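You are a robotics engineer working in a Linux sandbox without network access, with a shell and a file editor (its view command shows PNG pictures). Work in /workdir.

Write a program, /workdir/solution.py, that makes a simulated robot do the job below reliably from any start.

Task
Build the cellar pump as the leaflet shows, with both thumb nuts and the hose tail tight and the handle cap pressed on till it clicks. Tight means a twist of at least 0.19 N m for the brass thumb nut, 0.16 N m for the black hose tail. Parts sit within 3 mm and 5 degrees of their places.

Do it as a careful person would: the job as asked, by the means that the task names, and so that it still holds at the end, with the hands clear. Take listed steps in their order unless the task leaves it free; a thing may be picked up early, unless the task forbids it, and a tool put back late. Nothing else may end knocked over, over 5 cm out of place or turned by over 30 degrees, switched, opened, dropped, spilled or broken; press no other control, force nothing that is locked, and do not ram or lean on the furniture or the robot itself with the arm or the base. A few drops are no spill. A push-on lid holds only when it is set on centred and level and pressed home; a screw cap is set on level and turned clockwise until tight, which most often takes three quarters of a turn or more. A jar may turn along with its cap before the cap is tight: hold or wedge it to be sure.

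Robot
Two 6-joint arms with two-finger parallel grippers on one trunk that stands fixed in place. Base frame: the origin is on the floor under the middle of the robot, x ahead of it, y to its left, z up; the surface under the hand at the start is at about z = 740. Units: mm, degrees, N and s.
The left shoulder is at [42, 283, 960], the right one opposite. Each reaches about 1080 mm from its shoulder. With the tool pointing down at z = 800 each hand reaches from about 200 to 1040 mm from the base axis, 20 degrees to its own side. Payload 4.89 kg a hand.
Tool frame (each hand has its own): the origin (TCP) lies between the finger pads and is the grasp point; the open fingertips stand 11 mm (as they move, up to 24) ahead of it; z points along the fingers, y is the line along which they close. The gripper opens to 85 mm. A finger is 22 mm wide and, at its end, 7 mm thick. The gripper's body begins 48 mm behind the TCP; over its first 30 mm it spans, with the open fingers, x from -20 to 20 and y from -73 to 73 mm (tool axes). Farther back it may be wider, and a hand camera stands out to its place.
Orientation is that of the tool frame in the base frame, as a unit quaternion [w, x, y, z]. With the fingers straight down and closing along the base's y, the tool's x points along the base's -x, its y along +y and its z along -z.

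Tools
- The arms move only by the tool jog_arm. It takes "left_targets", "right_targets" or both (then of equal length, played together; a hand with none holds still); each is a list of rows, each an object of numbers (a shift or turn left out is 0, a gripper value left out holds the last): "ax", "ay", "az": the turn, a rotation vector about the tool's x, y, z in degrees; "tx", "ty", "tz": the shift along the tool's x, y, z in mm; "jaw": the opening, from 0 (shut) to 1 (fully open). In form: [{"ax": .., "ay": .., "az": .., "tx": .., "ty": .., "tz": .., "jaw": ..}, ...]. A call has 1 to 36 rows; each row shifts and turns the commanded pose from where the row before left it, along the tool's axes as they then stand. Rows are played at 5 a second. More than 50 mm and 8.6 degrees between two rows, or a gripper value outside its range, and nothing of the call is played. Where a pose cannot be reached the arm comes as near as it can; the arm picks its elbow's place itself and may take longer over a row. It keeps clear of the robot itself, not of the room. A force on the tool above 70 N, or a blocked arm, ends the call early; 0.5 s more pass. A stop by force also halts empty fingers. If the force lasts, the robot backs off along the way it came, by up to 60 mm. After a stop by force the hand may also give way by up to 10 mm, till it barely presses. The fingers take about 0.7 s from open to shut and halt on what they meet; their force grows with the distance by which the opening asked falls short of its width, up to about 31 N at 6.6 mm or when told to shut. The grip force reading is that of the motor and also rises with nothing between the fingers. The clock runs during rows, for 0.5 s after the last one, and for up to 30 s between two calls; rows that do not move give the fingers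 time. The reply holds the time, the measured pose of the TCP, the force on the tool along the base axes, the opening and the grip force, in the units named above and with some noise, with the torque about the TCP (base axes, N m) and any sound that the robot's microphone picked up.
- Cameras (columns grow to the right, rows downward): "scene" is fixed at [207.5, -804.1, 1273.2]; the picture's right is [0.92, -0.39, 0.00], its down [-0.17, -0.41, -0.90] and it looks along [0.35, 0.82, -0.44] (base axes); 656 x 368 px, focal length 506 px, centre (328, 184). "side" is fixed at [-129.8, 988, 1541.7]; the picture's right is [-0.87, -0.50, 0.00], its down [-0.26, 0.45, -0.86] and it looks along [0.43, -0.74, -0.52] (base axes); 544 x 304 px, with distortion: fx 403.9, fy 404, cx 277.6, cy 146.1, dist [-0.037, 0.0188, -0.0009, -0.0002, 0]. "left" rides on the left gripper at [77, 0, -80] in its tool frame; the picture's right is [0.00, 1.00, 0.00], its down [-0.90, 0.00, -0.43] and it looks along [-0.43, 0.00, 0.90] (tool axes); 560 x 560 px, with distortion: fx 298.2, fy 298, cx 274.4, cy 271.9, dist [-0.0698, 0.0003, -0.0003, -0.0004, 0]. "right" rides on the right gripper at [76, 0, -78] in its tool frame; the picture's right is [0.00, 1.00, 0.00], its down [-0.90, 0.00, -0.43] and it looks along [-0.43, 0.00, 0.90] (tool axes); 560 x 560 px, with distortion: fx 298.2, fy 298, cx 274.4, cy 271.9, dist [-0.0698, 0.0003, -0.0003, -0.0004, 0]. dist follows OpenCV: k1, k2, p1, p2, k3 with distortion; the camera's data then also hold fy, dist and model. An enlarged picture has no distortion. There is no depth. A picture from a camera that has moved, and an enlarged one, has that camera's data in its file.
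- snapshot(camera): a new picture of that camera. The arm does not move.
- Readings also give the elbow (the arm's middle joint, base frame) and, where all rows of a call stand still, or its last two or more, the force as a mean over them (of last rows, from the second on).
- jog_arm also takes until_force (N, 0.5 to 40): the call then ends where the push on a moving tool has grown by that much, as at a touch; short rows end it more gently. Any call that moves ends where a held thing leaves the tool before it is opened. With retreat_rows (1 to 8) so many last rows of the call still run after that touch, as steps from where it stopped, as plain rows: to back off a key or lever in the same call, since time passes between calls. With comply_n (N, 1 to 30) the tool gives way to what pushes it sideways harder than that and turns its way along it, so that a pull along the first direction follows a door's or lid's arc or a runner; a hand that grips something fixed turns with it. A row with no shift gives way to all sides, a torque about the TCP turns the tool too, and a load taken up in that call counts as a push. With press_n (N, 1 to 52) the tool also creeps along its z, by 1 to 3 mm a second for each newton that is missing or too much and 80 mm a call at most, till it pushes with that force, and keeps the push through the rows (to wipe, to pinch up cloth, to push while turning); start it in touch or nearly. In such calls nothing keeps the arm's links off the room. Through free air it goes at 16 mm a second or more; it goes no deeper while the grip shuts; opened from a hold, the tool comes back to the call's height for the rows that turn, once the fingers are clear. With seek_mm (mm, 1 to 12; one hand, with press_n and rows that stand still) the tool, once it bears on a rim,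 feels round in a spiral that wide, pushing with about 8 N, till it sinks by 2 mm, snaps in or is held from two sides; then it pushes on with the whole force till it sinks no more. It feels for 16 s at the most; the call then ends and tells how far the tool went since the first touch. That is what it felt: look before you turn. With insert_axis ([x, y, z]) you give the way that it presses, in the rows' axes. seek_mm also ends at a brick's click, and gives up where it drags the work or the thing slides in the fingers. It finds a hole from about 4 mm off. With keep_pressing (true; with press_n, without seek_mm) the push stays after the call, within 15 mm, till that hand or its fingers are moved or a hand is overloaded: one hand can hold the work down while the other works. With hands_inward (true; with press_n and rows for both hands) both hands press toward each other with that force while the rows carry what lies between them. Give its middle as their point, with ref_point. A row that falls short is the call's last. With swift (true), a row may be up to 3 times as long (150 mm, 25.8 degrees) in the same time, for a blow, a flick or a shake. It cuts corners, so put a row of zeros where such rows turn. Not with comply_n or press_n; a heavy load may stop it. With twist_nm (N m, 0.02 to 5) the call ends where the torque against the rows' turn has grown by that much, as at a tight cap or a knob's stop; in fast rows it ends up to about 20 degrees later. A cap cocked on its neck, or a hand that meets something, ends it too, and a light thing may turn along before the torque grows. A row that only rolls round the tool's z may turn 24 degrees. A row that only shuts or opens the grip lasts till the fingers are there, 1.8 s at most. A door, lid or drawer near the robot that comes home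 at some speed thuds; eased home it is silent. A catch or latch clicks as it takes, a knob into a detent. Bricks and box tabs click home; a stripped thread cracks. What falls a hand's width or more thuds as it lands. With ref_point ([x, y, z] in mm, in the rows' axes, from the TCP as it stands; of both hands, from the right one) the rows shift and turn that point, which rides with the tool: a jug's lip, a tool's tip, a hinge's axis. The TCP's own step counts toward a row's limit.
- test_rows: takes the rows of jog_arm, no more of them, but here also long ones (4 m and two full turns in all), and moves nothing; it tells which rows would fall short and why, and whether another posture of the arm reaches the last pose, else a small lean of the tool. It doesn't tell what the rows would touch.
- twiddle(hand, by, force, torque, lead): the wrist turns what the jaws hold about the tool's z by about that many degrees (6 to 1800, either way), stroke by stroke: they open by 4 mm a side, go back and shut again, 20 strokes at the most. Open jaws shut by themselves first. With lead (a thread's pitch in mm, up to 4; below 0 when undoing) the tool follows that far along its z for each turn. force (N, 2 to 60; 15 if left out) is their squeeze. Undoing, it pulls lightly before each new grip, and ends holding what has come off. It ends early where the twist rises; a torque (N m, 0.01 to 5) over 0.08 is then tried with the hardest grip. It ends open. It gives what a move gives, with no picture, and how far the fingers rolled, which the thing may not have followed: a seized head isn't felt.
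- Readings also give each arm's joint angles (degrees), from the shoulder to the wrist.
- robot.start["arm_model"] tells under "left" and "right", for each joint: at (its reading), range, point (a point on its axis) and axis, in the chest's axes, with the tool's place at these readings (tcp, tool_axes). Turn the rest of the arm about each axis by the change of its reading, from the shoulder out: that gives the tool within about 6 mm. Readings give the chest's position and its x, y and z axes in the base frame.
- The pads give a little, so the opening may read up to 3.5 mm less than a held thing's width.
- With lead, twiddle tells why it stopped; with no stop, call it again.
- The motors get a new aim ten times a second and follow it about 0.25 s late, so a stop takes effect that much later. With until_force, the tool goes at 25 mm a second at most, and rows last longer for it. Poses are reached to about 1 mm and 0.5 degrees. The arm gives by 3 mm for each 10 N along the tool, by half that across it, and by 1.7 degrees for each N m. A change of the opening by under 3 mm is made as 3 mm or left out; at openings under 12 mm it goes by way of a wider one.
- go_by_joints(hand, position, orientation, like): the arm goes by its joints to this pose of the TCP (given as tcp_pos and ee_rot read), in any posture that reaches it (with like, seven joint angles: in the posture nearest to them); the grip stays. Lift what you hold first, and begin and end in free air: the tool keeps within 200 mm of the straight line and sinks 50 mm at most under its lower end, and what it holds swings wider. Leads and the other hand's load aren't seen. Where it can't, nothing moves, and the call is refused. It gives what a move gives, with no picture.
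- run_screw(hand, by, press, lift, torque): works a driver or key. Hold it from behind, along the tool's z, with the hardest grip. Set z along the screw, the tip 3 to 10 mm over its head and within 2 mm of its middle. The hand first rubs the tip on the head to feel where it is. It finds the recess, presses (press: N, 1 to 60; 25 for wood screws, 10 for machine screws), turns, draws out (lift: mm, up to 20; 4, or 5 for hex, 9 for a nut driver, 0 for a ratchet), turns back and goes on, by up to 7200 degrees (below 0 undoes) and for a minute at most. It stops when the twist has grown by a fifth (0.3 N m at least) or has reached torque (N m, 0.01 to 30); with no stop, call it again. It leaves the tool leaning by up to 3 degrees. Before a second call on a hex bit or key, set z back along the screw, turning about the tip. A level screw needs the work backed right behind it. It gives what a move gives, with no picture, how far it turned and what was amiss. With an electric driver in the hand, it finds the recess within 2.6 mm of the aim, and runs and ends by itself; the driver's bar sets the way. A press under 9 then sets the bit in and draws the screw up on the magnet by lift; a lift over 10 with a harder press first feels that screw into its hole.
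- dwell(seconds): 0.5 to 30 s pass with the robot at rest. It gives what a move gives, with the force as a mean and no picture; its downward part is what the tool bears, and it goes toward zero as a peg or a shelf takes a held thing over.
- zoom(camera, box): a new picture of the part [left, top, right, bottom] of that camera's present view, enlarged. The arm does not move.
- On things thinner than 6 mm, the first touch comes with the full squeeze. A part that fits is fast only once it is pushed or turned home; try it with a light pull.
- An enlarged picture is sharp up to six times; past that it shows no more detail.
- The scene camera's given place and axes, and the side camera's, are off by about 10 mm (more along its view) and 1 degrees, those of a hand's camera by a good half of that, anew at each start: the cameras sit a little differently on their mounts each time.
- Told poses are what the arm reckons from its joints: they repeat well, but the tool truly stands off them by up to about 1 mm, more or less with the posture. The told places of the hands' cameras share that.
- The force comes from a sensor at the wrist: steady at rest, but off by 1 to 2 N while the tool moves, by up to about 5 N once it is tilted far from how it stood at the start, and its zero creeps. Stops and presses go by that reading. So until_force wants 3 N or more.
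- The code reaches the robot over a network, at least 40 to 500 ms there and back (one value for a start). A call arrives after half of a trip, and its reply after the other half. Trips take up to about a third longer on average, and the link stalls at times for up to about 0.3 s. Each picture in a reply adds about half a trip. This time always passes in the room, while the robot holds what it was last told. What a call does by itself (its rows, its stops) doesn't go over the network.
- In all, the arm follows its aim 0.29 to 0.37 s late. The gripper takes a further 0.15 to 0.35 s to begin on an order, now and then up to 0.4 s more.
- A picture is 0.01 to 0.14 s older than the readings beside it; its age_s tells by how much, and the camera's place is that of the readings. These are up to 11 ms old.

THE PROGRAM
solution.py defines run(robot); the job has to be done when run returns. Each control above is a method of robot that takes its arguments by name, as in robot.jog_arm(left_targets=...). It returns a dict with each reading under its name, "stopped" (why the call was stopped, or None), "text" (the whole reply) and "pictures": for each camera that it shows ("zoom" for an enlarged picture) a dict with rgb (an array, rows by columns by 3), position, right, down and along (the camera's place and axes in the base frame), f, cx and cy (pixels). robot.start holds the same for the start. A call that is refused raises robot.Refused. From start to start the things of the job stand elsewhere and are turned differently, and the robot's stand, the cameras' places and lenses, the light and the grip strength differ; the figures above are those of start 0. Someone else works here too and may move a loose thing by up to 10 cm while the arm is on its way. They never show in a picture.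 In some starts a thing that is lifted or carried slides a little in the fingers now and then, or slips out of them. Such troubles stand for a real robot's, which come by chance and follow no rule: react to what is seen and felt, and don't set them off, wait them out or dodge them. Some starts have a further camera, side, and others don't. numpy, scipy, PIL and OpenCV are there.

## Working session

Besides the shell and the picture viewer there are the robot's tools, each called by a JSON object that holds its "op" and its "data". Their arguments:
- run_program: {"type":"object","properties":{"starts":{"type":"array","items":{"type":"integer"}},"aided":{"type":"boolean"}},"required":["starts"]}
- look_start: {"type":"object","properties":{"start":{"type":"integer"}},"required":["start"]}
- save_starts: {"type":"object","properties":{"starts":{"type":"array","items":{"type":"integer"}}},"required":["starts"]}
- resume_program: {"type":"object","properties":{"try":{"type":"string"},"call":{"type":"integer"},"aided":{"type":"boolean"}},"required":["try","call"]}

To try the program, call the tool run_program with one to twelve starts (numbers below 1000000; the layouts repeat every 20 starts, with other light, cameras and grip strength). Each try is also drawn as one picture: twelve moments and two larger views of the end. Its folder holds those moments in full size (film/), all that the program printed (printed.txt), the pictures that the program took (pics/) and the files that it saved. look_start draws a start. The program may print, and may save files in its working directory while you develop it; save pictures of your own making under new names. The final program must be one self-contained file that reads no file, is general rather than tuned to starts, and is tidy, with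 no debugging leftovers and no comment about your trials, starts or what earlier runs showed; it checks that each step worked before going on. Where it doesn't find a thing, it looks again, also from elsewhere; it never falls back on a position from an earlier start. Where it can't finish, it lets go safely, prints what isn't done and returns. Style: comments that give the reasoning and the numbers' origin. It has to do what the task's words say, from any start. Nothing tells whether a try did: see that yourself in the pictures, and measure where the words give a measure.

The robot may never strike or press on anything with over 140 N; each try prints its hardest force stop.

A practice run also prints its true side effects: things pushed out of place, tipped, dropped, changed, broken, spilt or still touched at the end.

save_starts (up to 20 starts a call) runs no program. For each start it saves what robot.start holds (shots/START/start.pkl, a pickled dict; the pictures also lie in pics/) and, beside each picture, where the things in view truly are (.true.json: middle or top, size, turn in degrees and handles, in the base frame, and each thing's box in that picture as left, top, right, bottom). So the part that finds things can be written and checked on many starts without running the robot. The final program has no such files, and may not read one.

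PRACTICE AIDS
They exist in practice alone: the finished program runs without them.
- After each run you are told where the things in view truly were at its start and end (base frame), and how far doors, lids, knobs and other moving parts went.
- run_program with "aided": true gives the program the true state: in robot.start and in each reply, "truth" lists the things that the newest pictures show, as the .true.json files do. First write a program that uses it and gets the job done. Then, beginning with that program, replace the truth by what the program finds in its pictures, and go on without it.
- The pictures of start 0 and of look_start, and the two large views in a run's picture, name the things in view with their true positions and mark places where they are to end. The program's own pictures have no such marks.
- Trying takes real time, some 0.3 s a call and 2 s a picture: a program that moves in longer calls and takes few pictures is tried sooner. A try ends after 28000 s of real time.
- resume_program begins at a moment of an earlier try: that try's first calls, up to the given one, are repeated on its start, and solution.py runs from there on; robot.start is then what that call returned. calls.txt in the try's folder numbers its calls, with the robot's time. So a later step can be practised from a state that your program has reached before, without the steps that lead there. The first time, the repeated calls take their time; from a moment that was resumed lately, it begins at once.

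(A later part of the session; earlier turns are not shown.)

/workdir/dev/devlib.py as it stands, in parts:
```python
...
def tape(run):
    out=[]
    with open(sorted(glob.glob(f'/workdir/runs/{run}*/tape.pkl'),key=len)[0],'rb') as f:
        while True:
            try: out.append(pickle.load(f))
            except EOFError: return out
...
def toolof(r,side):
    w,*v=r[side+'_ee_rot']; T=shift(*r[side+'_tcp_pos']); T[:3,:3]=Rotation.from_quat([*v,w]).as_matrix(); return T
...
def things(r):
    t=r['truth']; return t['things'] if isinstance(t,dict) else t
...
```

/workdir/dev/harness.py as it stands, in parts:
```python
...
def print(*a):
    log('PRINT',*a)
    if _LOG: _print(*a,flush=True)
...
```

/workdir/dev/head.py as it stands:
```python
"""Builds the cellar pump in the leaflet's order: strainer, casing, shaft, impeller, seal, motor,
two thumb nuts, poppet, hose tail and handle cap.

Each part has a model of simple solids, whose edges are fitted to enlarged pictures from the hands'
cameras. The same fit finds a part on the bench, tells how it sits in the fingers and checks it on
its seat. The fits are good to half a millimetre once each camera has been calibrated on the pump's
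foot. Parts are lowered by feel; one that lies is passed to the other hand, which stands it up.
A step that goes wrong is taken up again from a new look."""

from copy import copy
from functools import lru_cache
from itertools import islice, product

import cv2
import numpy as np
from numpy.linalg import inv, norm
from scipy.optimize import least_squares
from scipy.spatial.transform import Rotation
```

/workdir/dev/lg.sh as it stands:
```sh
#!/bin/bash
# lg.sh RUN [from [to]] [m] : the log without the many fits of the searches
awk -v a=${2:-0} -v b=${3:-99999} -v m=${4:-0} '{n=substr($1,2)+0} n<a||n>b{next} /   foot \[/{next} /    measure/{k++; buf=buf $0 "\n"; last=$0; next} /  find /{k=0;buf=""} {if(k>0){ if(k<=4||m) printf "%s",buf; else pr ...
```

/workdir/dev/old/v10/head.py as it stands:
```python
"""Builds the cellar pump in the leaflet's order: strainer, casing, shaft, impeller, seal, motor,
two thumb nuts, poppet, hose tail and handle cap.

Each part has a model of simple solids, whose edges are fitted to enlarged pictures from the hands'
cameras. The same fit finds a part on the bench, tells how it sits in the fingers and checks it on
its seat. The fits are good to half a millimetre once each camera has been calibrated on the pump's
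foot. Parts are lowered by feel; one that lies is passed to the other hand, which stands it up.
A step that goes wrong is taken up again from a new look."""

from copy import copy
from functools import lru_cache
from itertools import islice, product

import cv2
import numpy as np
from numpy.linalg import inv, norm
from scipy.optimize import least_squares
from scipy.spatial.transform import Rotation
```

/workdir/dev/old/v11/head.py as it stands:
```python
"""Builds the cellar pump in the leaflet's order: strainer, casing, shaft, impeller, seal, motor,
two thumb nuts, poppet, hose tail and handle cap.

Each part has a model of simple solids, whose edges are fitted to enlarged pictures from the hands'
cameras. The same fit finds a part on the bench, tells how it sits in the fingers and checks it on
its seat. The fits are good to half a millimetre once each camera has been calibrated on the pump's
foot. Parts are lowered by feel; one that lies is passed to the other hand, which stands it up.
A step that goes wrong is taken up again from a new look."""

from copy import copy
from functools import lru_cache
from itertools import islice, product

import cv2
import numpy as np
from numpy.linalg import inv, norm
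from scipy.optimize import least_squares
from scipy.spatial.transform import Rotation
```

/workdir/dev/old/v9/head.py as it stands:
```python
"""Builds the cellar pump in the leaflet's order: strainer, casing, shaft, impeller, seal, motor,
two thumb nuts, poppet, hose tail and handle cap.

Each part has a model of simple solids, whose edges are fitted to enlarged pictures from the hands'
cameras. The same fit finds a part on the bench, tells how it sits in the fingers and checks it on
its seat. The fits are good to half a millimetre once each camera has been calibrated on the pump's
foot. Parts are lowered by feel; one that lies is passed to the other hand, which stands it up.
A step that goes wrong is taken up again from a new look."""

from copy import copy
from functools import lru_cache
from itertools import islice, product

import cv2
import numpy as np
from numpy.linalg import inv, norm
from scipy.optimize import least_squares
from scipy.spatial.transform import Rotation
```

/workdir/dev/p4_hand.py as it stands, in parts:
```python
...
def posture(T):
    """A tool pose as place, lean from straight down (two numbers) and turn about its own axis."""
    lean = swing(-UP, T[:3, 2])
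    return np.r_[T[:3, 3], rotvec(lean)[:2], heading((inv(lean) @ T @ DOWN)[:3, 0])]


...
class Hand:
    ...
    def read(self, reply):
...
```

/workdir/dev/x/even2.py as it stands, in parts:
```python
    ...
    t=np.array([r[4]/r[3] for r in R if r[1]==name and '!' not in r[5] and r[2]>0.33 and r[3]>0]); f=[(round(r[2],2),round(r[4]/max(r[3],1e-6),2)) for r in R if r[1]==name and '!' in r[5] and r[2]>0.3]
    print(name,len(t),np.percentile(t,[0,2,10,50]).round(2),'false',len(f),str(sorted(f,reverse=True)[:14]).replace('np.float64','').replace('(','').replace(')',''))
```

{"op": "run_program", "data": {"starts": [60,61,63,65,66,69,72,73], "aided": true}}

```text
start 60: the program ran to its end; ended at 563 s after 264 calls; force stops 1, the hardest at 70 N; side effects: none; picture: runs/040_start60/film.png
truly, at the start (base frame, mm): slotted strainer ring middle [471.0, 187.0, 762.0], turned -179.0 degrees; yellow pump casing middle [634.0, 311.0, 774.0], turned 156.0 degrees; white ceramic shaft middle [495.0, -145.0, 785.0], turned -90.0 degrees; red impeller middle [580.0, -155.0, 773.0], turned -90.0 degrees; blue sealing ring middle [693.0, 155.0, 765.0], turned -90.0 degrees; pump motor middle [737.0, -294.0, 796.0], turned 172.0 degrees; green valve poppet middle [399.0, -223.0, 754.0], turned 175.0 degrees; brass thumb nut middle [662.0, 6.0, 760.0], turned 21.0 degrees; brass thumb nut middle [603.0, -215.0, 760.0], turned 173.0 degrees; black hose tail middle [489.0, -301.0, 769.0], turned -154.0 degrees; yellow handle cap middle [695.0, -110.0, 774.0], turned -90.0 degrees; pump leaflet middle [872.0, 5.0, 873.0], turned -90.0 degrees; pump work board middle [600.0, 5.0, 759.0], turned -90.0 degrees; pump foot middle [560.0, 5.0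, 791.0], turned -90.0 degrees
truly, at the end (base frame, mm): slotted strainer ring middle [560.0, 5.0, 772.0], turned -149.0 degrees; yellow pump casing middle [536.0, 5.0, 804.0], turned -90.0 degrees; white ceramic shaft middle [560.0, 5.0, 799.0], turned -90.0 degrees; red impeller middle [560.0, 5.0, 807.0], turned -90.0 degrees; blue sealing ring middle [559.0, 5.0, 805.0], turned -26.0 degrees; pump motor middle [737.0, -294.0, 796.0], turned 172.0 degrees; green valve poppet middle [399.0, -223.0, 754.0], turned 175.0 degrees; brass thumb nut middle [662.0, 6.0, 760.0], turned 21.0 degrees; brass thumb nut middle [603.0, -215.0, 760.0], turned 173.0 degrees; black hose tail middle [491.0, -305.0, 769.0], turned -110.0 degrees; yellow handle cap middle [695.0, -110.0, 774.0], turned -90.0 degrees
With the sealing ring: the fingers missed the sealing ring.
cycle 0 done
cycle 1 done
With the sealing ring: the sealing ring is not where it was.
cycle 2 done
Not done: motor, thumb nut, thumb nut, valve poppet, hose tail, handle cap.
sim 563 cpu 95 calls 264

start 61: the program ran to its end; ended at 568 s after 276 calls; force stops 0; side effects: none; picture: runs/040_start61/film.png
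truly, at the start (base frame, mm): slotted strainer ring middle [456.0, 123.0, 762.0], turned -9.0 degrees; yellow pump casing middle [632.0, 223.0, 774.0], turned 28.0 degrees; white ceramic shaft middle [495.0, -245.0, 785.0], turned -90.0 degrees; red impeller middle [584.0, -298.0, 773.0], turned 30.0 degrees; blue sealing ring middle [693.0, 55.0, 765.0], turned -90.0 degrees; pump motor middle [727.0, -399.0, 796.0], turned 23.0 degrees; green valve poppet middle [491.0, -439.0, 766.0], turned 11.0 degrees; brass thumb nut middle [746.0, -9.0, 760.0], turned -96.0 degrees; brass thumb nut middle [668.0, -37.0, 760.0], turned -17.0 degrees; black hose tail middle [503.0, -367.0, 769.0], turned -77.0 degrees; yellow handle cap middle [724.0, -284.0, 774.0], turned 0.0 degrees; pump foot middle [560.0, -95.0, 791.0], turned -90.0 degrees; pump work board middle [600.0, -95.0, 759.0], turned -90.0 degrees
truly, at the end (base frame, mm): slotted strainer ring middle [560.0, -95.0, 772.0], turned -40.0 degrees; yellow pump casing middle [536.0, -95.0, 804.0], turned -90.0 degrees; white ceramic shaft middle [560.0, -95.0, 799.0], turned -92.0 degrees; red impeller middle [560.0, -95.0, 807.0], turned 31.0 degrees; blue sealing ring middle [533.0, -230.0, 769.0], turned 35.0 degrees; pump motor middle [727.0, -399.0, 796.0], turned 23.0 degrees; green valve poppet middle [491.0, -439.0, 766.0], turned 11.0 degrees; brass thumb nut middle [746.0, -9.0, 760.0], turned -97.0 degrees; brass thumb nut middle [668.0, -37.0, 760.0], turned -17.0 degrees; black hose tail middle [499.0, -368.0, 769.0], turned -121.0 degrees; yellow handle cap middle [724.0, -284.0, 774.0], turned 0.0 degrees
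cycle 0 done
cycle 1 done
With the sealing ring: the sealing ring is not where it was.
With the sealing ring: the sealing ring is not where it was.
With the sealing ring: the sealing ring is not where it was.
With the sealing ring: the sealing ring is not where it was.
Stopped, as the sealing ring failed 4 times.
Not done: sealing ring, motor, thumb nut, thumb nut, valve poppet, hose tail, handle cap.
sim 568 cpu 140 calls 276

start 63: the program ran to its end; ended at 470 s after 225 calls; force stops 0; side effects: none; picture: runs/040_start63/film.png
truly, at the start (base frame, mm): slotted strainer ring middle [558.0, 188.0, 762.0], turned 51.0 degrees; yellow pump casing middle [729.0, 336.0, 774.0], turned 1.0 degrees; white ceramic shaft middle [595.0, -145.0, 785.0], turned -90.0 degrees; red impeller middle [806.0, -199.0, 773.0], turned 83.0 degrees; blue sealing ring middle [793.0, 155.0, 765.0], turned -90.0 degrees; pump motor middle [739.0, -364.0, 794.0], turned -74.0 degrees; green valve poppet middle [553.0, -254.0, 766.0], turned -70.0 degrees; brass thumb nut middle [691.0, 228.0, 760.0], turned 89.0 degrees; brass thumb nut middle [732.0, 138.0, 760.0], turned 172.0 degrees; black hose tail middle [496.0, -134.0, 757.0], turned 154.0 degrees; yellow handle cap middle [795.0, -110.0, 774.0], turned -90.0 degrees; pump foot middle [660.0, 5.0, 791.0], turned -90.0 degrees; pump work board middle [700.0, 5.0, 759.0], turned -90.0 degrees
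truly, at the end (base frame, mm): slotted strainer ring middle [660.0, 5.0, 772.0], turned 81.0 degrees; yellow pump casing middle [636.0, 5.0, 804.0], turned -90.0 degrees; white ceramic shaft middle [660.0, 5.0, 799.0], turned -90.0 degrees; red impeller middle [660.0, 5.0, 807.0], turned 81.0 degrees; blue sealing ring middle [659.0, 5.0, 805.0], turned -43.0 degrees; pump motor middle [739.0, -364.0, 794.0], turned -74.0 degrees; green valve poppet middle [553.0, -254.0, 766.0], turned -70.0 degrees; brass thumb nut middle [691.0, 228.0, 760.0], turned 89.0 degrees; brass thumb nut middle [732.0, 138.0, 760.0], turned 172.0 degrees; black hose tail middle [496.0, -134.0, 757.0], turned 154.0 degrees; yellow handle cap middle [795.0, -110.0, 774.0], turned -90.0 degrees
cycle 0 done
cycle 1 done
cycle 2 done
Not done: motor, thumb nut, thumb nut, valve poppet, hose tail, handle cap.
sim 470 cpu 70 calls 225

start 65: the program ran to its end; ended at 447 s after 222 calls; force stops 0; side effects: none; picture: runs/040_start65/film.png
truly, at the start (base frame, mm): slotted strainer ring middle [476.0, 212.0, 758.0], turned -47.0 degrees; yellow pump casing middle [627.0, 383.0, 774.0], turned -168.0 degrees; white ceramic shaft middle [545.0, -95.0, 785.0], turned -90.0 degrees; red impeller middle [771.0, 93.0, 773.0], turned 72.0 degrees; blue sealing ring middle [743.0, 205.0, 765.0], turned -90.0 degrees; pump motor middle [642.0, -319.0, 791.0], turned -174.0 degrees; green valve poppet middle [572.0, -130.0, 766.0], turned -169.0 degrees; brass thumb nut middle [741.0, 266.0, 760.0], turned -55.0 degrees; brass thumb nut middle [651.0, 165.0, 760.0], turned -10.0 degrees; black hose tail middle [490.0, -269.0, 763.0], turned -108.0 degrees; yellow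 handle cap middle [710.0, -168.0, 774.0], turned -17.0 degrees; pump foot middle [610.0, 55.0, 791.0], turned -90.0 degrees; pump work board middle [650.0, 55.0, 759.0], turned -90.0 degrees; pump leaflet middle [929.0, 71.0, 873.0], turned -91.0 degrees
truly, at the end (base frame, mm): slotted strainer ring middle [610.0, 55.0, 772.0], turned -15.0 degrees; yellow pump casing middle [586.0, 55.0, 804.0], turned -90.0 degrees; white ceramic shaft middle [610.0, 55.0, 799.0], turned -90.0 degrees; red impeller middle [610.0, 55.0, 807.0], turned 71.0 degrees; blue sealing ring middle [609.0, 56.0, 805.0], turned 134.0 degrees; pump motor middle [642.0, -319.0, 791.0], turned -174.0 degrees; green valve poppet middle [572.0, -130.0, 766.0], turned -169.0 degrees; brass thumb nut middle [741.0, 266.0, 760.0], turned -55.0 degrees; brass thumb nut middle [651.0, 165.0, 760.0], turned -10.0 degrees; black hose tail middle [490.0, -269.0, 763.0], turned -107.0 degrees; yellow handle cap middle [710.0, -168.0, 774.0], turned -17.0 degrees
cycle 0 done
cycle 1 done
cycle 2 done
Not done: motor, thumb nut, thumb nut, valve poppet, hose tail, handle cap.
sim 447 cpu 87 calls 222

start 66: the program ran to its end; ended at 585 s after 257 calls; force stops 0; side effects: none; picture: runs/040_start66/film.png
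truly, at the start (base frame, mm): slotted strainer ring middle [605.0, 161.0, 762.0], turned -118.0 degrees; yellow pump casing middle [781.0, 284.0, 774.0], turned -30.0 degrees; white ceramic shaft middle [645.0, -195.0, 785.0], turned -90.0 degrees; red impeller middle [843.0, -199.0, 773.0], turned -167.0 degrees; blue sealing ring middle [843.0, 105.0, 765.0], turned -90.0 degrees; pump motor middle [837.0, -367.0, 796.0], turned 31.0 degrees; green valve poppet middle [573.0, -243.0, 754.0], turned -177.0 degrees; brass thumb nut middle [865.0, 11.0, 760.0], turned -80.0 degrees; brass thumb nut middle [849.0, -261.0, 760.0], turned -3.0 degrees; black hose tail middle [622.0, -315.0, 769.0], turned 97.0 degrees; yellow handle cap middle [821.0, -113.0, 774.0], turned 117.0 degrees; pump foot middle [710.0, -45.0, 791.0], turned -90.0 degrees; pump work board middle [750.0, -45.0, 759.0], turned -90.0 degrees
truly, at the end (base frame, mm): slotted strainer ring middle [710.0, -45.0, 772.0], turned -149.0 degrees; yellow pump casing middle [686.0, -45.0, 804.0], turned -90.0 degrees; white ceramic shaft middle [710.0, -45.0, 799.0], turned -121.0 degrees; red impeller middle [709.0, -45.0, 807.0], turned -167.0 degrees; blue sealing ring middle [709.0, -45.0, 805.0], turned -80.0 degrees; pump motor middle [837.0, -367.0, 796.0], turned 31.0 degrees; green valve poppet middle [573.0, -243.0, 754.0], turned -177.0 degrees; brass thumb nut middle [865.0, 11.0, 760.0], turned -80.0 degrees; brass thumb nut middle [849.0, -261.0, 760.0], turned -3.0 degrees; black hose tail middle [618.0, -316.0, 769.0], turned 141.0 degrees; yellow handle cap middle [805.0, -190.0, 774.0], turned 121.0 degrees
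cycle 0 done
With the sealing ring: the sealing ring is not where it was.
cycle 1 done
cycle 2 done
Not done: motor, thumb nut, thumb nut, valve poppet, hose tail, handle cap.
sim 585 cpu 100 calls 257

start 69: the program ran to its end; ended at 605 s after 276 calls; force stops 0; side effects: none; picture: runs/040_start69/film.png
truly, at the start (base frame, mm): slotted strainer ring middle [473.0, 264.0, 762.0], turned -128.0 degrees; yellow pump casing middle [667.0, 310.0, 774.0], turned -76.0 degrees; white ceramic shaft middle [495.0, -145.0, 785.0], turned -90.0 degrees; red impeller middle [570.0, -126.0, 773.0], turned 77.0 degrees; blue sealing ring middle [693.0, 155.0, 765.0], turned -90.0 degrees; pump motor middle [682.0, -306.0, 796.0], turned 88.0 degrees; green valve poppet middle [463.0, -249.0, 766.0], turned -80.0 degrees; brass thumb nut middle [641.0, 46.0, 760.0], turned 21.0 degrees; brass thumb nut middle [620.0, 116.0, 760.0], turned -163.0 degrees; black hose tail middle [400.0, -142.0, 757.0], turned 115.0 degrees; yellow handle cap middle [704.0, -78.0, 774.0], turned 135.0 degrees; pump foot middle [560.0, 5.0, 791.0], turned -90.0 degrees; pump work board middle [600.0, 5.0, 759.0], turned -90.0 degrees; pump leaflet middle [872.0, 5.0, 873.0], turned -90.0 degrees
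truly, at the end (base frame, mm): slotted strainer ring middle [560.0, 5.0, 772.0], turned -98.0 degrees; yellow pump casing middle [536.0, 5.0, 804.0], turned -90.0 degrees; white ceramic shaft middle [560.0, 5.0, 799.0], turned -85.0 degrees; red impeller middle [560.0, 6.0, 807.0], turned 76.0 degrees; blue sealing ring middle [557.0, -63.0, 790.0], turned -171.0 degrees; pump motor middle [682.0, -306.0, 796.0], turned 88.0 degrees; green valve poppet middle [463.0, -249.0, 766.0], turned -80.0 degrees; brass thumb nut middle [641.0, 46.0, 760.0], turned 21.0 degrees; brass thumb nut middle [620.0, 116.0, 760.0], turned -163.0 degrees; black hose tail middle [400.0, -142.0, 757.0], turned 115.0 degrees; yellow handle cap middle [704.0, -78.0, 774.0], turned 135.0 degrees
cycle 0 done
cycle 1 done
With the sealing ring: no grip on the sealing ring was found.
With the sealing ring: no grip on the sealing ring was found.
With the sealing ring: the sealing ring is not where it was.
With the sealing ring: no grip on the sealing ring was found.
Stopped, as the sealing ring failed 4 times.
Not done: sealing ring, motor, thumb nut, thumb nut, valve poppet, hose tail, handle cap.
sim 605 cpu 164 calls 276

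start 72: the program ran to its end; ended at 573 s after 245 calls; force stops 0; side effects: none; picture: runs/040_start72/film.png
truly, at the start (base frame, mm): slotted strainer ring middle [645.0, 136.0, 762.0], turned 14.0 degrees; yellow pump casing middle [719.0, 297.0, 774.0], turned 159.0 degrees; white ceramic shaft middle [645.0, -195.0, 785.0], turned -90.0 degrees; red impeller middle [780.0, -179.0, 773.0], turned 49.0 degrees; blue sealing ring middle [843.0, 105.0, 765.0], turned -90.0 degrees; pump motor middle [763.0, -358.0, 796.0], turned -114.0 degrees; green valve poppet middle [551.0, -245.0, 754.0], turned -57.0 degrees; brass thumb nut middle [824.0, 18.0, 760.0], turned -15.0 degrees; brass thumb nut middle [806.0, -63.0, 760.0], turned -144.0 degrees; black hose tail middle [581.0, -480.0, 757.0], turned 43.0 degrees; yellow handle cap middle [867.0, -156.0, 774.0], turned -18.0 degrees; pump foot middle [710.0, -45.0, 791.0], turned -90.0 degrees; pump work board middle [750.0, -45.0, 759.0], turned -90.0 degrees
truly, at the end (base frame, mm): slotted strainer ring middle [710.0, -45.0, 772.0], turned 44.0 degrees; yellow pump casing middle [686.0, -45.0, 804.0], turned -90.0 degrees; white ceramic shaft middle [710.0, -45.0, 799.0], turned -92.0 degrees; red impeller middle [709.0, -45.0, 807.0], turned 49.0 degrees; blue sealing ring middle [709.0, -45.0, 805.0], turned 82.0 degrees; pump motor middle [763.0, -358.0, 796.0], turned -114.0 degrees; green valve poppet middle [551.0, -245.0, 754.0], turned -57.0 degrees; brass thumb nut middle [824.0, 18.0, 760.0], turned -15.0 degrees; brass thumb nut middle [806.0, -63.0, 760.0], turned -144.0 degrees; black hose tail middle [581.0, -480.0, 757.0], turned 43.0 degrees; yellow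 handle cap middle [867.0, -156.0, 774.0], turned -18.0 degrees
cycle 0 done
cycle 1 done
cycle 2 done
Not done: motor, thumb nut, thumb nut, valve poppet, hose tail, handle cap.
sim 572 cpu 72 calls 245

start 73: the program ran to its end; ended at 565 s after 252 calls; force stops 0; side effects: none; picture: runs/040_start73/film.png
truly, at the start (base frame, mm): slotted strainer ring middle [525.0, 162.0, 758.0], turned 8.0 degrees; yellow pump casing middle [665.0, 295.0, 774.0], turned -4.0 degrees; white ceramic shaft middle [595.0, -145.0, 785.0], turned -90.0 degrees; red impeller middle [767.0, 46.0, 773.0], turned -89.0 degrees; blue sealing ring middle [793.0, 155.0, 765.0], turned -90.0 degrees; pump motor middle [735.0, -358.0, 794.0], turned 140.0 degrees; green valve poppet middle [633.0, -227.0, 766.0], turned -95.0 degrees; brass thumb nut middle [838.0, -215.0, 760.0], turned -86.0 degrees; brass thumb nut middle [741.0, -46.0, 760.0], turned 162.0 degrees; black hose tail middle [500.0, -207.0, 757.0], turned 119.0 degrees; yellow handle cap middle [774.0, -141.0, 774.0], turned -137.0 degrees; pump foot middle [660.0, 5.0, 791.0], turned -90.0 degrees; pump work board middle [700.0, 5.0, 759.0], turned -90.0 degrees
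truly, at the end (base frame, mm): slotted strainer ring middle [660.0, 4.0, 772.0], turned 38.0 degrees; yellow pump casing middle [636.0, 5.0, 804.0], turned -90.0 degrees; white ceramic shaft middle [660.0, 5.0, 799.0], turned -90.0 degrees; red impeller middle [660.0, 5.0, 807.0], turned -89.0 degrees; blue sealing ring middle [659.0, -64.0, 790.0], turned -160.0 degrees; pump motor middle [735.0, -358.0, 794.0], turned 140.0 degrees; green valve poppet middle [633.0, -227.0, 766.0], turned -95.0 degrees; brass thumb nut middle [838.0, -215.0, 760.0], turned -86.0 degrees; brass thumb nut middle [741.0, -46.0, 760.0], turned 162.0 degrees; black hose tail middle [500.0, -207.0, 757.0], turned 119.0 degrees; yellow handle cap middle [774.0, -141.0, 774.0], turned -137.0 degrees
cycle 0 done
With the sealing ring: no grip on the sealing ring was found.
With the sealing ring: no grip on the sealing ring was found.
With the sealing ring: no grip on the sealing ring was found.
With the sealing ring: no grip on the sealing ring was found.
Stopped, as the sealing ring failed 4 times.
Not done: sealing ring, motor, thumb nut, thumb nut, valve poppet, hose tail, handle cap.
sim 565 cpu 174 calls 252
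```

```bash
cd /workdir; for r in runs/040_start*; do echo "== $r"; awk '/lowered/{n++} n>=4' $r/log.txt | grep "closed\|lowered\|CHECK\|DROP\|With the\|hand over\|dropped\|leant\|hardest" | sed 's/np.float64//g; s/  */ /g' | cut -c1-150 | awk '!/hardest/ || !s++' | tail -n +2 | head -48; done
```

```text
== runs/040_start60
#109 256s closed 29.5 0.0 [0.1 0.8 0. ] [693.4 155.1 787.2]
#116 272s lowered True [-0.19 -0.46 -0.87] [0. 0.4 1.4] [-0.12 -0.05 0.02]
#118 274s CHECK True gap 22.5
#129 296s closed 28.8 0.0 [-0.4 -0.1 1.8] [558.5 4.7 827.4]
#131 301s DROP row 4 of 7
#132 302s TRUTH dropped sealing ring {'centre': [610.0, -124.0, 756.0], 'yaw': -104.0, 'tilt': 0, 'foot_top_z': [752.0, 760.0]}
#151 335s ~ jog_arm stops so far: 1, the hardest at 70 N | stopped in row 1 (right hand): the force on the tool passed its limit at 70 N (the readings
#151 335s closed 29.5 0.6 [-1.1 -0.6 4.4] [ 610.2 -122.8 783.9]
#151 335s PRINT With the sealing ring: the fingers missed the sealing ring.
#168 369s closed 28.8 0.1 [0.1 0.2 0.9] [ 610.1 -122.8 778.4]
#175 384s lowered True [ 0.39 0.23 -0.81] [0.2 0.4 1.3] [-0.04 -0.06 0.02]
#177 387s CHECK True gap 22.8
#184 399s closed 28.5 0.0 [-0.3 0.4 2.9] [558.9 4.8 827.1]
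#186 404s DROP row 3 of 6
#187 406s TRUTH dropped sealing ring {'centre': [650.0, -153.0, 756.0], 'yaw': -102.0, 'tilt': 0, 'foot_top_z': [752.0, 760.0]}
#204 437s closed 29.5 0.1 [-0.3 -0.2 0.3] [ 649.5 -153. 778.7]
#208 449s lowered True [ 0.01 -0.3 -0.73] [ 0. -0.5 1.3] [ 0.07 -0.05 -0.01]
#210 451s CHECK True gap 22.5
#220 468s closed 29.5 0.1 [ 0.3 -0.3 2.7] [559.7 5.1 827.3]
#222 472s DROP row 1 of 6
#223 474s TRUTH dropped sealing ring {'centre': [560.0, -24.0, 822.0], 'yaw': -102.0, 'tilt': 29, 'foot_top_z': [802.0, 842.0]}
#239 498s PRINT With the sealing ring: the sealing ring is not where it was.
#257 544s closed 29.2 0.1 [0.6 0.1 0.9] [560.6 -35. 841.5]
#261 556s lowered True [ 0.93 -0.18 -1.19] [ 0.3 -0.4 1.4] [ 0.05 -0.01 0. ]
#263 558s CHECK True gap 23.2
== runs/040_start61
#108 238s closed 29.1 0.1 [ 0.3 0.6 -0.3] [692.7 54.7 787.3]
#115 252s lowered True [ 0.21 -0.32 -0.53] [-0.2 0. 0.5] [-0.02 -0.05 0.01]
#117 255s CHECK True gap 22.4
#128 275s closed 28.4 0.1 [-0.6 -0.8 1. ] [558.6 -95.3 826.6]
#130 279s DROP row 1 of 6
#131 281s TRUTH dropped sealing ring {'centre': [570.0, -109.0, 822.0], 'yaw': -106.0, 'tilt': 31, 'foot_top_z': [797.0, 847.0]}
#151 326s closed 28.8 0.0 [ 0.8 -1.5 3.1] [ 575.8 -118.9 840.2]
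#155 336s lowered True [ 0.11 0.04 -0.34] [-0.3 -1.3 2.1] [ 0.2 -0.02 0.02]
#157 338s CHECK True gap 22.8
#164 350s closed 28.8 0.0 [-0.1 -0.9 1.3] [557.8 -95.4 826.6]
#166 355s DROP row 1 of 6
#167 356s TRUTH dropped sealing ring {'centre': [562.0, -112.0, 822.0], 'yaw': -36.0, 'tilt': 30, 'foot_top_z': [798.0, 846.0]}
#191 399s closed 29.1 0.1 [ 0.5 -1.1 2.2] [ 563. -122.9 841.9]
#196 410s lowered False [ 0.6 0.3 -1.82] [-0.2 -0.9 5.8] [ 0.18 -0.06 0.02]
#199 413s CHECK True gap 23.2
#207 425s closed 28.8 0.0 [-0.5 -1.2 1.6] [558.3 -94.5 826.9]
#209 430s DROP row 3 of 7
#210 431s TRUTH dropped sealing ring {'centre': [533.0, -230.0, 769.0], 'yaw': 35.0, 'tilt': 32, 'foot_top_z': [744.0, 794.0]}
#224 458s PRINT With the sealing ring: the sealing ring is not where it was.
#237 487s PRINT With the sealing ring: the sealing ring is not where it was.
#255 525s PRINT With the sealing ring: the sealing ring is not where it was.
#273 560s PRINT With the sealing ring: the sealing ring is not where it was.
== runs/040_start63
#112 250s closed 29.1 0.2 [-0.3 0.1 1.9] [792.4 155. 786.9]
#116 261s lowered True [ 0.36 -0.08 -0.62] [-0.3 0. 1.2] [-0.02 -0.1 0.02]
#118 264s CHECK True gap 24.0
#129 285s closed 28.8 0.0 [ 1.7 -0.1 3. ] [659.1 4. 827. ]
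#131 290s DROP row 1 of 6
#132 292s TRUTH dropped sealing ring {'centre': [694.0, -99.0, 759.0], 'yaw': -89.0, 'tilt': 7, 'foot_top_z': [750.0, 769.0]}
#151 327s closed 29.1 0.1 [ 1.2 -0.1 0. ] [ 695.1 -101.5 780.9]
#155 338s lowered True [-0.28 -0.29 -0.57] [ 1.3 -0.1 0.1] [ 0.05 0.14 -0.01]
#157 341s CHECK True gap 24.3
#165 355s closed 28.8 0.0 [ 1.1 -0.4 2.3] [658.7 4.3 826.9]
#167 360s DROP row 3 of 7
#168 361s TRUTH dropped sealing ring {'centre': [723.0, -88.0, 756.0], 'yaw': -45.0, 'tilt': 0, 'foot_top_z': [752.0, 760.0]}
#184 391s closed 29.1 0.0 [-0.2 -0.5 2.2] [722.3 -87.8 777.7]
#188 402s lowered True [ 0.38 -0.14 -0.16] [1.3 0.2 1.5] [-0.06 0.09 0. ]
#190 404s CHECK True gap 22.7
#200 420s closed 28.8 0.1 [ 0.4 -0.4 1.9] [659.2 5.2 826.9]
#202 424s DROP row 3 of 7
#203 426s TRUTH dropped sealing ring {'centre': [716.0, -108.0, 756.0], 'yaw': -44.0, 'tilt': 0, 'foot_top_z': [752.0, 760.0]}
#218 453s closed 28.8 0.2 [-0.2 -0.1 4.4] [ 716.5 -108.2 777.8]
#222 464s lowered True [-0.09 0.41 -0.12] [ 0.8 -0.1 1.8] [0.07 0.11 0. ]
#224 466s CHECK True gap 21.6
== runs/040_start65
#112 238s closed 29.2 0.0 [0.6 0.3 0.1] [742.9 204.8 786.4]
#116 249s lowered True [ 0.6 -0.46 -0.43] [0.4 0.3 1.5] [-0.03 0.02 -0.01]
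#118 251s CHECK True gap 23.2
#129 270s closed 29.2 0.2 [ 1.2 -0.5 2.3] [609.7 54.6 827.2]
#131 274s DROP row 3 of 6
#132 276s TRUTH dropped sealing ring {'centre': [650.0, -87.0, 883.0], 'yaw': -90.0, 'tilt': 3, 'foot_top_z': [876.0, 889.0]}
#138 287s lowered False [ 0.35 -0.62 -1.32] [ 0. -0.2 6.5] [0.14 0.01 0.02]
#141 290s CHECK True gap 24.0
#149 303s closed 28.8 0.0 [0.6 0.3 2.5] [610. 54.2 827.3]
#151 307s DROP row 2 of 6
#152 308s TRUTH dropped sealing ring {'centre': [601.0, -43.0, 771.0], 'yaw': -162.0, 'tilt': 41, 'foot_top_z': [741.0, 801.0]}
#170 342s closed 28.8 0.0 [-1.7 -2.3 0.3] [598.3 -57.2 787.9]
#176 356s lowered True [ 1.31 -0.04 -0.59] [ 0. -0.4 0.9] [ 0.1 -0.1 0.02]
#178 358s CHECK True gap 23.6
#189 377s closed 28.8 0.1 [0.2 0.4 2.2] [610.3 55.1 826.6]
#191 381s DROP row 1 of 6
#192 383s TRUTH dropped sealing ring {'centre': [602.0, 81.0, 822.0], 'yaw': 135.0, 'tilt': 38, 'foot_top_z': [800.0, 844.0]}
#213 426s closed 28.4 0.0 [ 2.3 1.3 -1. ] [588.6 91.2 840.9]
#219 441s lowered True [ 1.13 0.84 -0.85] [0.5 0. 1.4] [-0.03 0.01 0.03]
#221 443s CHECK True gap 21.2
== runs/040_start66
#106 257s closed 28.8 0.2 [-0.2 -0.1 3.4] [843.3 105.6 786.8]
#110 269s lowered True [-0.03 -0.16 -0.43] [-0.8 0. 2. ] [-0.01 -0.14 0.01]
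#112 272s CHECK True gap 22.8
#119 284s closed 28.8 0.0 [-0.1 -0.2 2.3] [709.5 -44.5 826.7]
#121 289s DROP row 3 of 6
#122 291s TRUTH dropped sealing ring {'centre': [754.0, 69.0, 756.0], 'yaw': -2.0, 'tilt': 0, 'foot_top_z': [752.0, 760.0]}
#139 324s closed 28.8 0.1 [ 0. -0.1 0.7] [754.5 69.8 778.3]
#144 337s lowered True [-0.07 -0.52 -0.51] [-0.5 0.6 1.1] [-0.07 -0.07 0. ]
#146 339s CHECK True gap 22.8
#156 360s closed 28.8 0.1 [0.2 0.3 0.7] [709.2 -45.2 827. ]
#158 364s DROP row 1 of 6
#159 366s TRUTH dropped sealing ring {'centre': [746.0, -74.0, 789.0], 'yaw': 21.0, 'tilt': 68, 'foot_top_z': [749.0, 828.0]}
#177 402s PRINT With the sealing ring: the sealing ring is not where it was.
#199 450s closed 31.2 0.0 [1.1 0.2 1.8] [761.9 -85.4 802.8]
#211 485s closed 28.8 0.1 [ 1. -0.2 0.9] [ 726.1 -327.1 777.6]
#218 501s lowered True [ 0.67 0.3 -0.47] [0.3 0. 0.4] [-0.03 0.04 0.01]
#220 504s CHECK True gap 22.8
#228 522s closed 29.5 0.0 [-0.7 -0.4 2.9] [709.7 -44.2 826.8]
#230 527s DROP row 3 of 7
#231 529s TRUTH dropped sealing ring {'centre': [736.0, 68.0, 759.0], 'yaw': -49.0, 'tilt': 7, 'foot_top_z': [750.0, 768.0]}
#250 567s closed 29.2 0.0 [-0.8 0.1 2.9] [736.6 72.2 780.8]
#254 578s lowered True [ 0. -0.1 -0.74] [-0.3 0.4 1.4] [-0.05 -0.06 0. ]
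#256 580s CHECK True gap 23.2
== runs/040_start69
#110 250s closed 29.1 0.0 [0.1 0.8 2.8] [692.3 155.1 786.4]
#114 262s lowered True [ 0.49 -0.13 -0.51] [ 0.6 -0.3 2.1] [0.08 0.05 0.01]
#116 265s CHECK True gap 24.1
#124 282s closed 28.3 0.1 [-0.1 -0.5 2.6] [560.3 4.8 826.7]
#126 287s DROP row 4 of 7
#127 289s TRUTH dropped sealing ring {'centre': [619.0, -127.0, 756.0], 'yaw': -101.0, 'tilt': 0, 'foot_top_z': [752.0, 760.0]}
#142 316s closed 29.1 0.0 [0.3 0.2 1. ] [ 619.9 -126.7 778.4]
#146 328s lowered True [ 0.15 -0.05 -0.58] [-0.2 0.1 1.6] [-0.02 -0.04 0.01]
#148 330s CHECK True gap 23.5
#155 343s closed 29.7 0.1 [0. 0.1 1.8] [559.4 5.4 826.9]
#157 348s DROP row 4 of 7
#158 349s TRUTH dropped sealing ring {'centre': [583.0, -121.0, 756.0], 'yaw': -102.0, 'tilt': 0, 'foot_top_z': [752.0, 760.0]}
#177 382s closed 29.1 0.1 [-0.2 0.7 0.3] [ 583.1 -121.2 777.9]
#181 392s lowered True [-0.38 -0.01 0.46] [-0.4 0.5 0. ] [-0.07 -0.07 -0.03]
#183 395s CHECK True gap 23.2
#190 406s closed 29.1 0.0 [-0.1 0.5 0.1] [558.7 5.5 827.2]
#192 411s DROP row 2 of 7
#193 413s TRUTH dropped sealing ring {'centre': [557.0, -63.0, 790.0], 'yaw': -171.0, 'tilt': 64, 'foot_top_z': [751.0, 829.0]}
#212 456s PRINT With the sealing ring: no grip on the sealing ring was found.
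#235 508s PRINT With the sealing ring: no grip on the sealing ring was found.
#250 540s PRINT With the sealing ring: the sealing ring is not where it was.
#273 595s PRINT With the sealing ring: no grip on the sealing ring was found.
== runs/040_start72
#106 271s closed 29.2 0.2 [0.2 0.1 1.8] [842.9 106.4 786.7]
#110 284s lowered True [ 0.53 -0.5 -0.11] [ 0.5 -0.5 1.4] [0.09 0.09 0.01]
#112 287s CHECK True gap 23.2
#123 310s closed 28.8 0.2 [0.7 0.2 2.2] [710.3 -45.6 827. ]
#125 315s DROP row 2 of 7
#126 317s TRUTH dropped sealing ring {'centre': [897.0, -242.0, 756.0], 'yaw': -58.0, 'tilt': 0, 'foot_top_z': [752.0, 760.0]}
#145 358s closed 28.8 0.0 [ 0.2 -0.1 2.8] [ 897.1 -242.3 777.9]
#150 372s lowered True [ 0.34 -0.18 -0.02] [-0.1 0.4 0.9] [-0.02 -0.07 -0.01]
#152 375s CHECK True gap 22.8
#159 389s closed 28.8 0.0 [-0.1 0.4 2.5] [710. -44.6 827. ]
#161 394s DROP row 2 of 6
#162 396s TRUTH dropped sealing ring {'centre': [767.0, -109.0, 762.0], 'yaw': 143.0, 'tilt': 169, 'foot_top_z': [751.0, 772.0]}
#181 434s closed 33.6 0.1 [ 0.1 -0.4 0.2] [ 777. -117.3 781.8]
#183 440s hand over [591.2 -44. 952.9 68.32 -0.29 89.8 ] [591.93 0.81 962.25 -68.06 0.31 -0.12] 13.98
#194 460s closed 28.3 0.1 [ 2.7 -3.3 4.6] [591.8 -0.5 962.4]
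#205 485s lowered True [ 0.26 -0.29 -0.01] [ 0.2 -0.2 0.3] [ 0.02 -0.04 0.01]
#207 488s CHECK True gap 23.2
#216 509s closed 29.2 0.1 [-0.2 0.5 0.8] [709.7 -46. 827.3]
#218 514s DROP row 3 of 6
#219 516s TRUTH dropped sealing ring {'centre': [759.0, -186.0, 756.0], 'yaw': 82.0, 'tilt': 0, 'foot_top_z': [752.0, 760.0]}
#238 553s closed 29.2 0.2 [0.1 0.2 3.3] [ 759. -187.2 777.9]
#242 565s lowered True [ 0.16 0.47 -0.21] [-0.6 -0.1 1.6] [ 0.06 -0.08 0. ]
#244 568s CHECK True gap 23.2
== runs/040_start73
#108 242s closed 28.8 0.1 [ 0.1 -0.1 3.1] [792.9 155.4 786.8]
#115 258s lowered True [ 0.23 -0.83 -0.87] [0. 0.7 2. ] [-0.1 0. 0.03]
#117 260s CHECK True gap 22.7
#125 277s closed 28.8 0.1 [ 0.4 -0.4 0.8] [659. 4.9 827.2]
#127 281s DROP row 3 of 7
#128 283s TRUTH dropped sealing ring {'centre': [682.0, -134.0, 756.0], 'yaw': -102.0, 'tilt': 0, 'foot_top_z': [752.0, 760.0]}
#145 314s closed 29.1 0.0 [0.3 0. 1.9] [ 681.9 -133.6 777.7]
#149 324s lowered True [ 0.18 0.36 -0.86] [0.3 0. 0.8] [0.03 0.05 0.02]
#151 327s CHECK True gap 22.1
#158 338s closed 28.8 0.0 [0.5 0. 0.8] [658.9 4.8 826.7]
#160 343s DROP row 2 of 6
#161 344s TRUTH dropped sealing ring {'centre': [659.0, -64.0, 790.0], 'yaw': -160.0, 'tilt': 64, 'foot_top_z': [750.0, 829.0]}
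#180 387s PRINT With the sealing ring: no grip on the sealing ring was found.
#203 440s PRINT With the sealing ring: no grip on the sealing ring was found.
#226 505s PRINT With the sealing ring: no grip on the sealing ring was found.
#249 556s PRINT With the sealing ring: no grip on the sealing ring was found.
```

```bash
cd /workdir/dev; cat > /tmp/calls.py <<'E'
exec(open('/workdir/dev/devlib.py').read())
import sys
run,a,b=sys.argv[1],int(sys.argv[2]),int(sys.argv[3]); key=sys.argv[4] if len(sys.argv)>4 else 'seal'
t=tape(run)
for n in range(a,b+1):
    name,kw,r=t[n][:3]
    if name=='jog_arm':
        side=[k for k in kw if 'targets' in k][0].split('_')[0]
        rows=kw[side+'_targets']
        print(n,side,len(rows),[round(x['jaw']*85,1) for x in rows if 'jaw' in x],{k:v for k,v in kw.items() if 'targets' not in k},str(r['stopped'])[:200],posture(toolof(r,side)),r[side+'_finger_gap'],r[side+'_ft_force'],r.get('heard'))
    else: print(n,name)
    for x in things(r) if 'truth' in r else ():
        if key in x['name']: print('      ',{k:v for k,v in x.items() if k not in('box','name','size')})
E
cp /tmp/calls.py x/calls.py; python3 x/calls.py 040_start60 143 152; ./lg.sh 040_start60 140 152; ./lg.sh 040_start61 210 240 | grep -v "measure" | cut -c1-180
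```

```text
143 zoom
       {'centre': [610.0, -124.0, 756.0], 'yaw': -104.0, 'tilt': 0, 'foot_top_z': [752.0, 760.0]}
144 right 19 [] {'until_force': 6} None [ 611.8  -123.2   787.3     0.     -0.23    0.23] 23.5 [-0.4, -0.1, 1.2] None
       {'centre': [610.0, -124.0, 756.0], 'yaw': -104.0, 'tilt': 0, 'foot_top_z': [752.0, 760.0]}
145 zoom
       {'centre': [610.0, -124.0, 756.0], 'yaw': -104.0, 'tilt': 0, 'foot_top_z': [752.0, 760.0]}
146 right 2 [] {'swift': True} None [ 611.8  -123.2   787.4     0.     -0.23    0.23] 23.5 [-0.2, 0.0, 0.8] None
       {'centre': [610.0, -124.0, 756.0], 'yaw': -104.0, 'tilt': 0, 'foot_top_z': [752.0, 760.0]}
147 right 2 [] {'swift': True} None [ 610.9  -122.7   786.4    -0.     -0.23   -0.34] 23.5 [-0.1, -0.2, 1.1] None
       {'centre': [610.0, -124.0, 756.0], 'yaw': -104.0, 'tilt': 0, 'foot_top_z': [752.0, 760.0]}
148 right 2 [] {'swift': True} None [ 610.3  -123.7   787.5    -0.     -0.23   -0.34] 23.5 [0.0, 0.2, 1.0] None
       {'centre': [610.0, -124.0, 756.0], 'yaw': -104.0, 'tilt': 0, 'foot_top_z': [752.0, 760.0]}
149 right 2 [] {'swift': True} None [ 610.9  -123.    786.5     0.34    0.34    0.23] 23.5 [-0.1, 0.0, 0.8] None
       {'centre': [610.0, -124.0, 756.0], 'yaw': -104.0, 'tilt': 0, 'foot_top_z': [752.0, 760.0]}
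150 right 7 [] {'until_force': 4} stopped in row 6 (right hand): the force on the tool changed by as much as was asked; the commanded pose now lies on the row's line, as far along as the tool got [ 611.1  -123.1   782.5     0.34    0.34    0.23] 23.5 [0.2, -0.3, 0.4] None
       {'centre': [611.0, -123.0, 756.0], 'yaw': -104.0, 'tilt': 0, 'foot_top_z': [752.0, 760.0]}
151 right 2 [29.0] {} stopped in row 1 (right hand): the force on the tool passed its limit at 70 N (the readings are from after the stop); the commanded pose is now the measured one [ 610.2  -122.8   783.9     0.11   -0.11    0.23] 29.5 [-1.1, -0.6, 4.4] None
       {'centre': [610.0, -123.0, 756.0], 'yaw': -104.0, 'tilt': 0, 'foot_top_z': [752.0, 760.0]}
152 right 2 [23.0] {} None [ 610.1  -122.8   782.7     0.11   -0.11    0.23] 22.8 [-0.2, -0.1, 1.0] None
       {'centre': [610.0, -123.0, 756.0], 'yaw': -104.0, 'tilt': 0, 'foot_top_z': [752.0, 760.0]}
#140 309s find sealing ring 0.79 (array([129.11, 50.26, 4. ]), 0)
#140 309s grip right [ 610.29 -124.3 778.59 -0.01 0.03 -0.05] merit 6.32 (0,) [29.0, 23]
#143 320s find sealing ring 0.92 (array([128.43, 50.84, 3.13]), 0)
#145 326s measure sealing ring [128.18 50.83 -0.93] [ 0.02 -0.07] 0.07 [0.92]
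#145 326s measure sealing ring [128.18 50.83 -0.93] [ 0.02 -0.07] 0.07 [0.92]
#145 326s measure sealing ring [128.28 50.9 -1.02] [ 0.13 -0.07] -0.03 [0.8 0.87]
#151 335s ~ jog_arm stops so far: 1, the hardest at 70 N | stopped in row 1 (right hand): the force on the tool passed its limit at 70 N (the readings are from after the stop); the commanded pose is now the measured one
#151 335s closed 29.5 0.6 [-1.1 -0.6 4.4] [ 610.2 -122.8 783.9]
#151 335s PRINT With the sealing ring: the fingers missed the sealing ring.
#152 337s ~ jog_arm stops so far: 1, the hardest at 70 N
#210 431s TRUTH dropped sealing ring {'centre': [533.0, -230.0, 769.0], 'yaw': 35.0, 'tilt': 32, 'foot_top_z': [744.0, 794.0]}
#213 435s #### checkpoint 12 cpu 89.16 real 585
#218 438s find sealing ring 0.47 (array([136.26, -29.81, 21.86]), 129)
#221 449s find sealing ring 0.4 (array([134.72, -26.65, 16.06]), 34)
#221 449s grip left [ 520.72 -229.77 787.05 -0.05 -34.04 -156.78] merit 0.48 (0,) [29.0, 23]
#224 458s find sealing ring 0.28 (array([133.01, -31.07, 25.17]), 68)
#224 458s PRINT With the sealing ring: the sealing ring is not where it was.
#231 467s find sealing ring 0.34 (array([134.54, -25.4 , 21.86]), 51)
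#234 478s find sealing ring 0.41 (array([134.61, -26.7 , 15.93]), 32)
#234 478s grip left [ 520.58 -229.24 788.28 -1.14 -32.36 18.77] merit 2.03 (0,) [29.0, 23]
#237 487s find sealing ring 0.3 (array([134.62, -32.14, 18.25]), 44)
#237 487s PRINT With the sealing ring: the sealing ring is not where it was.
```

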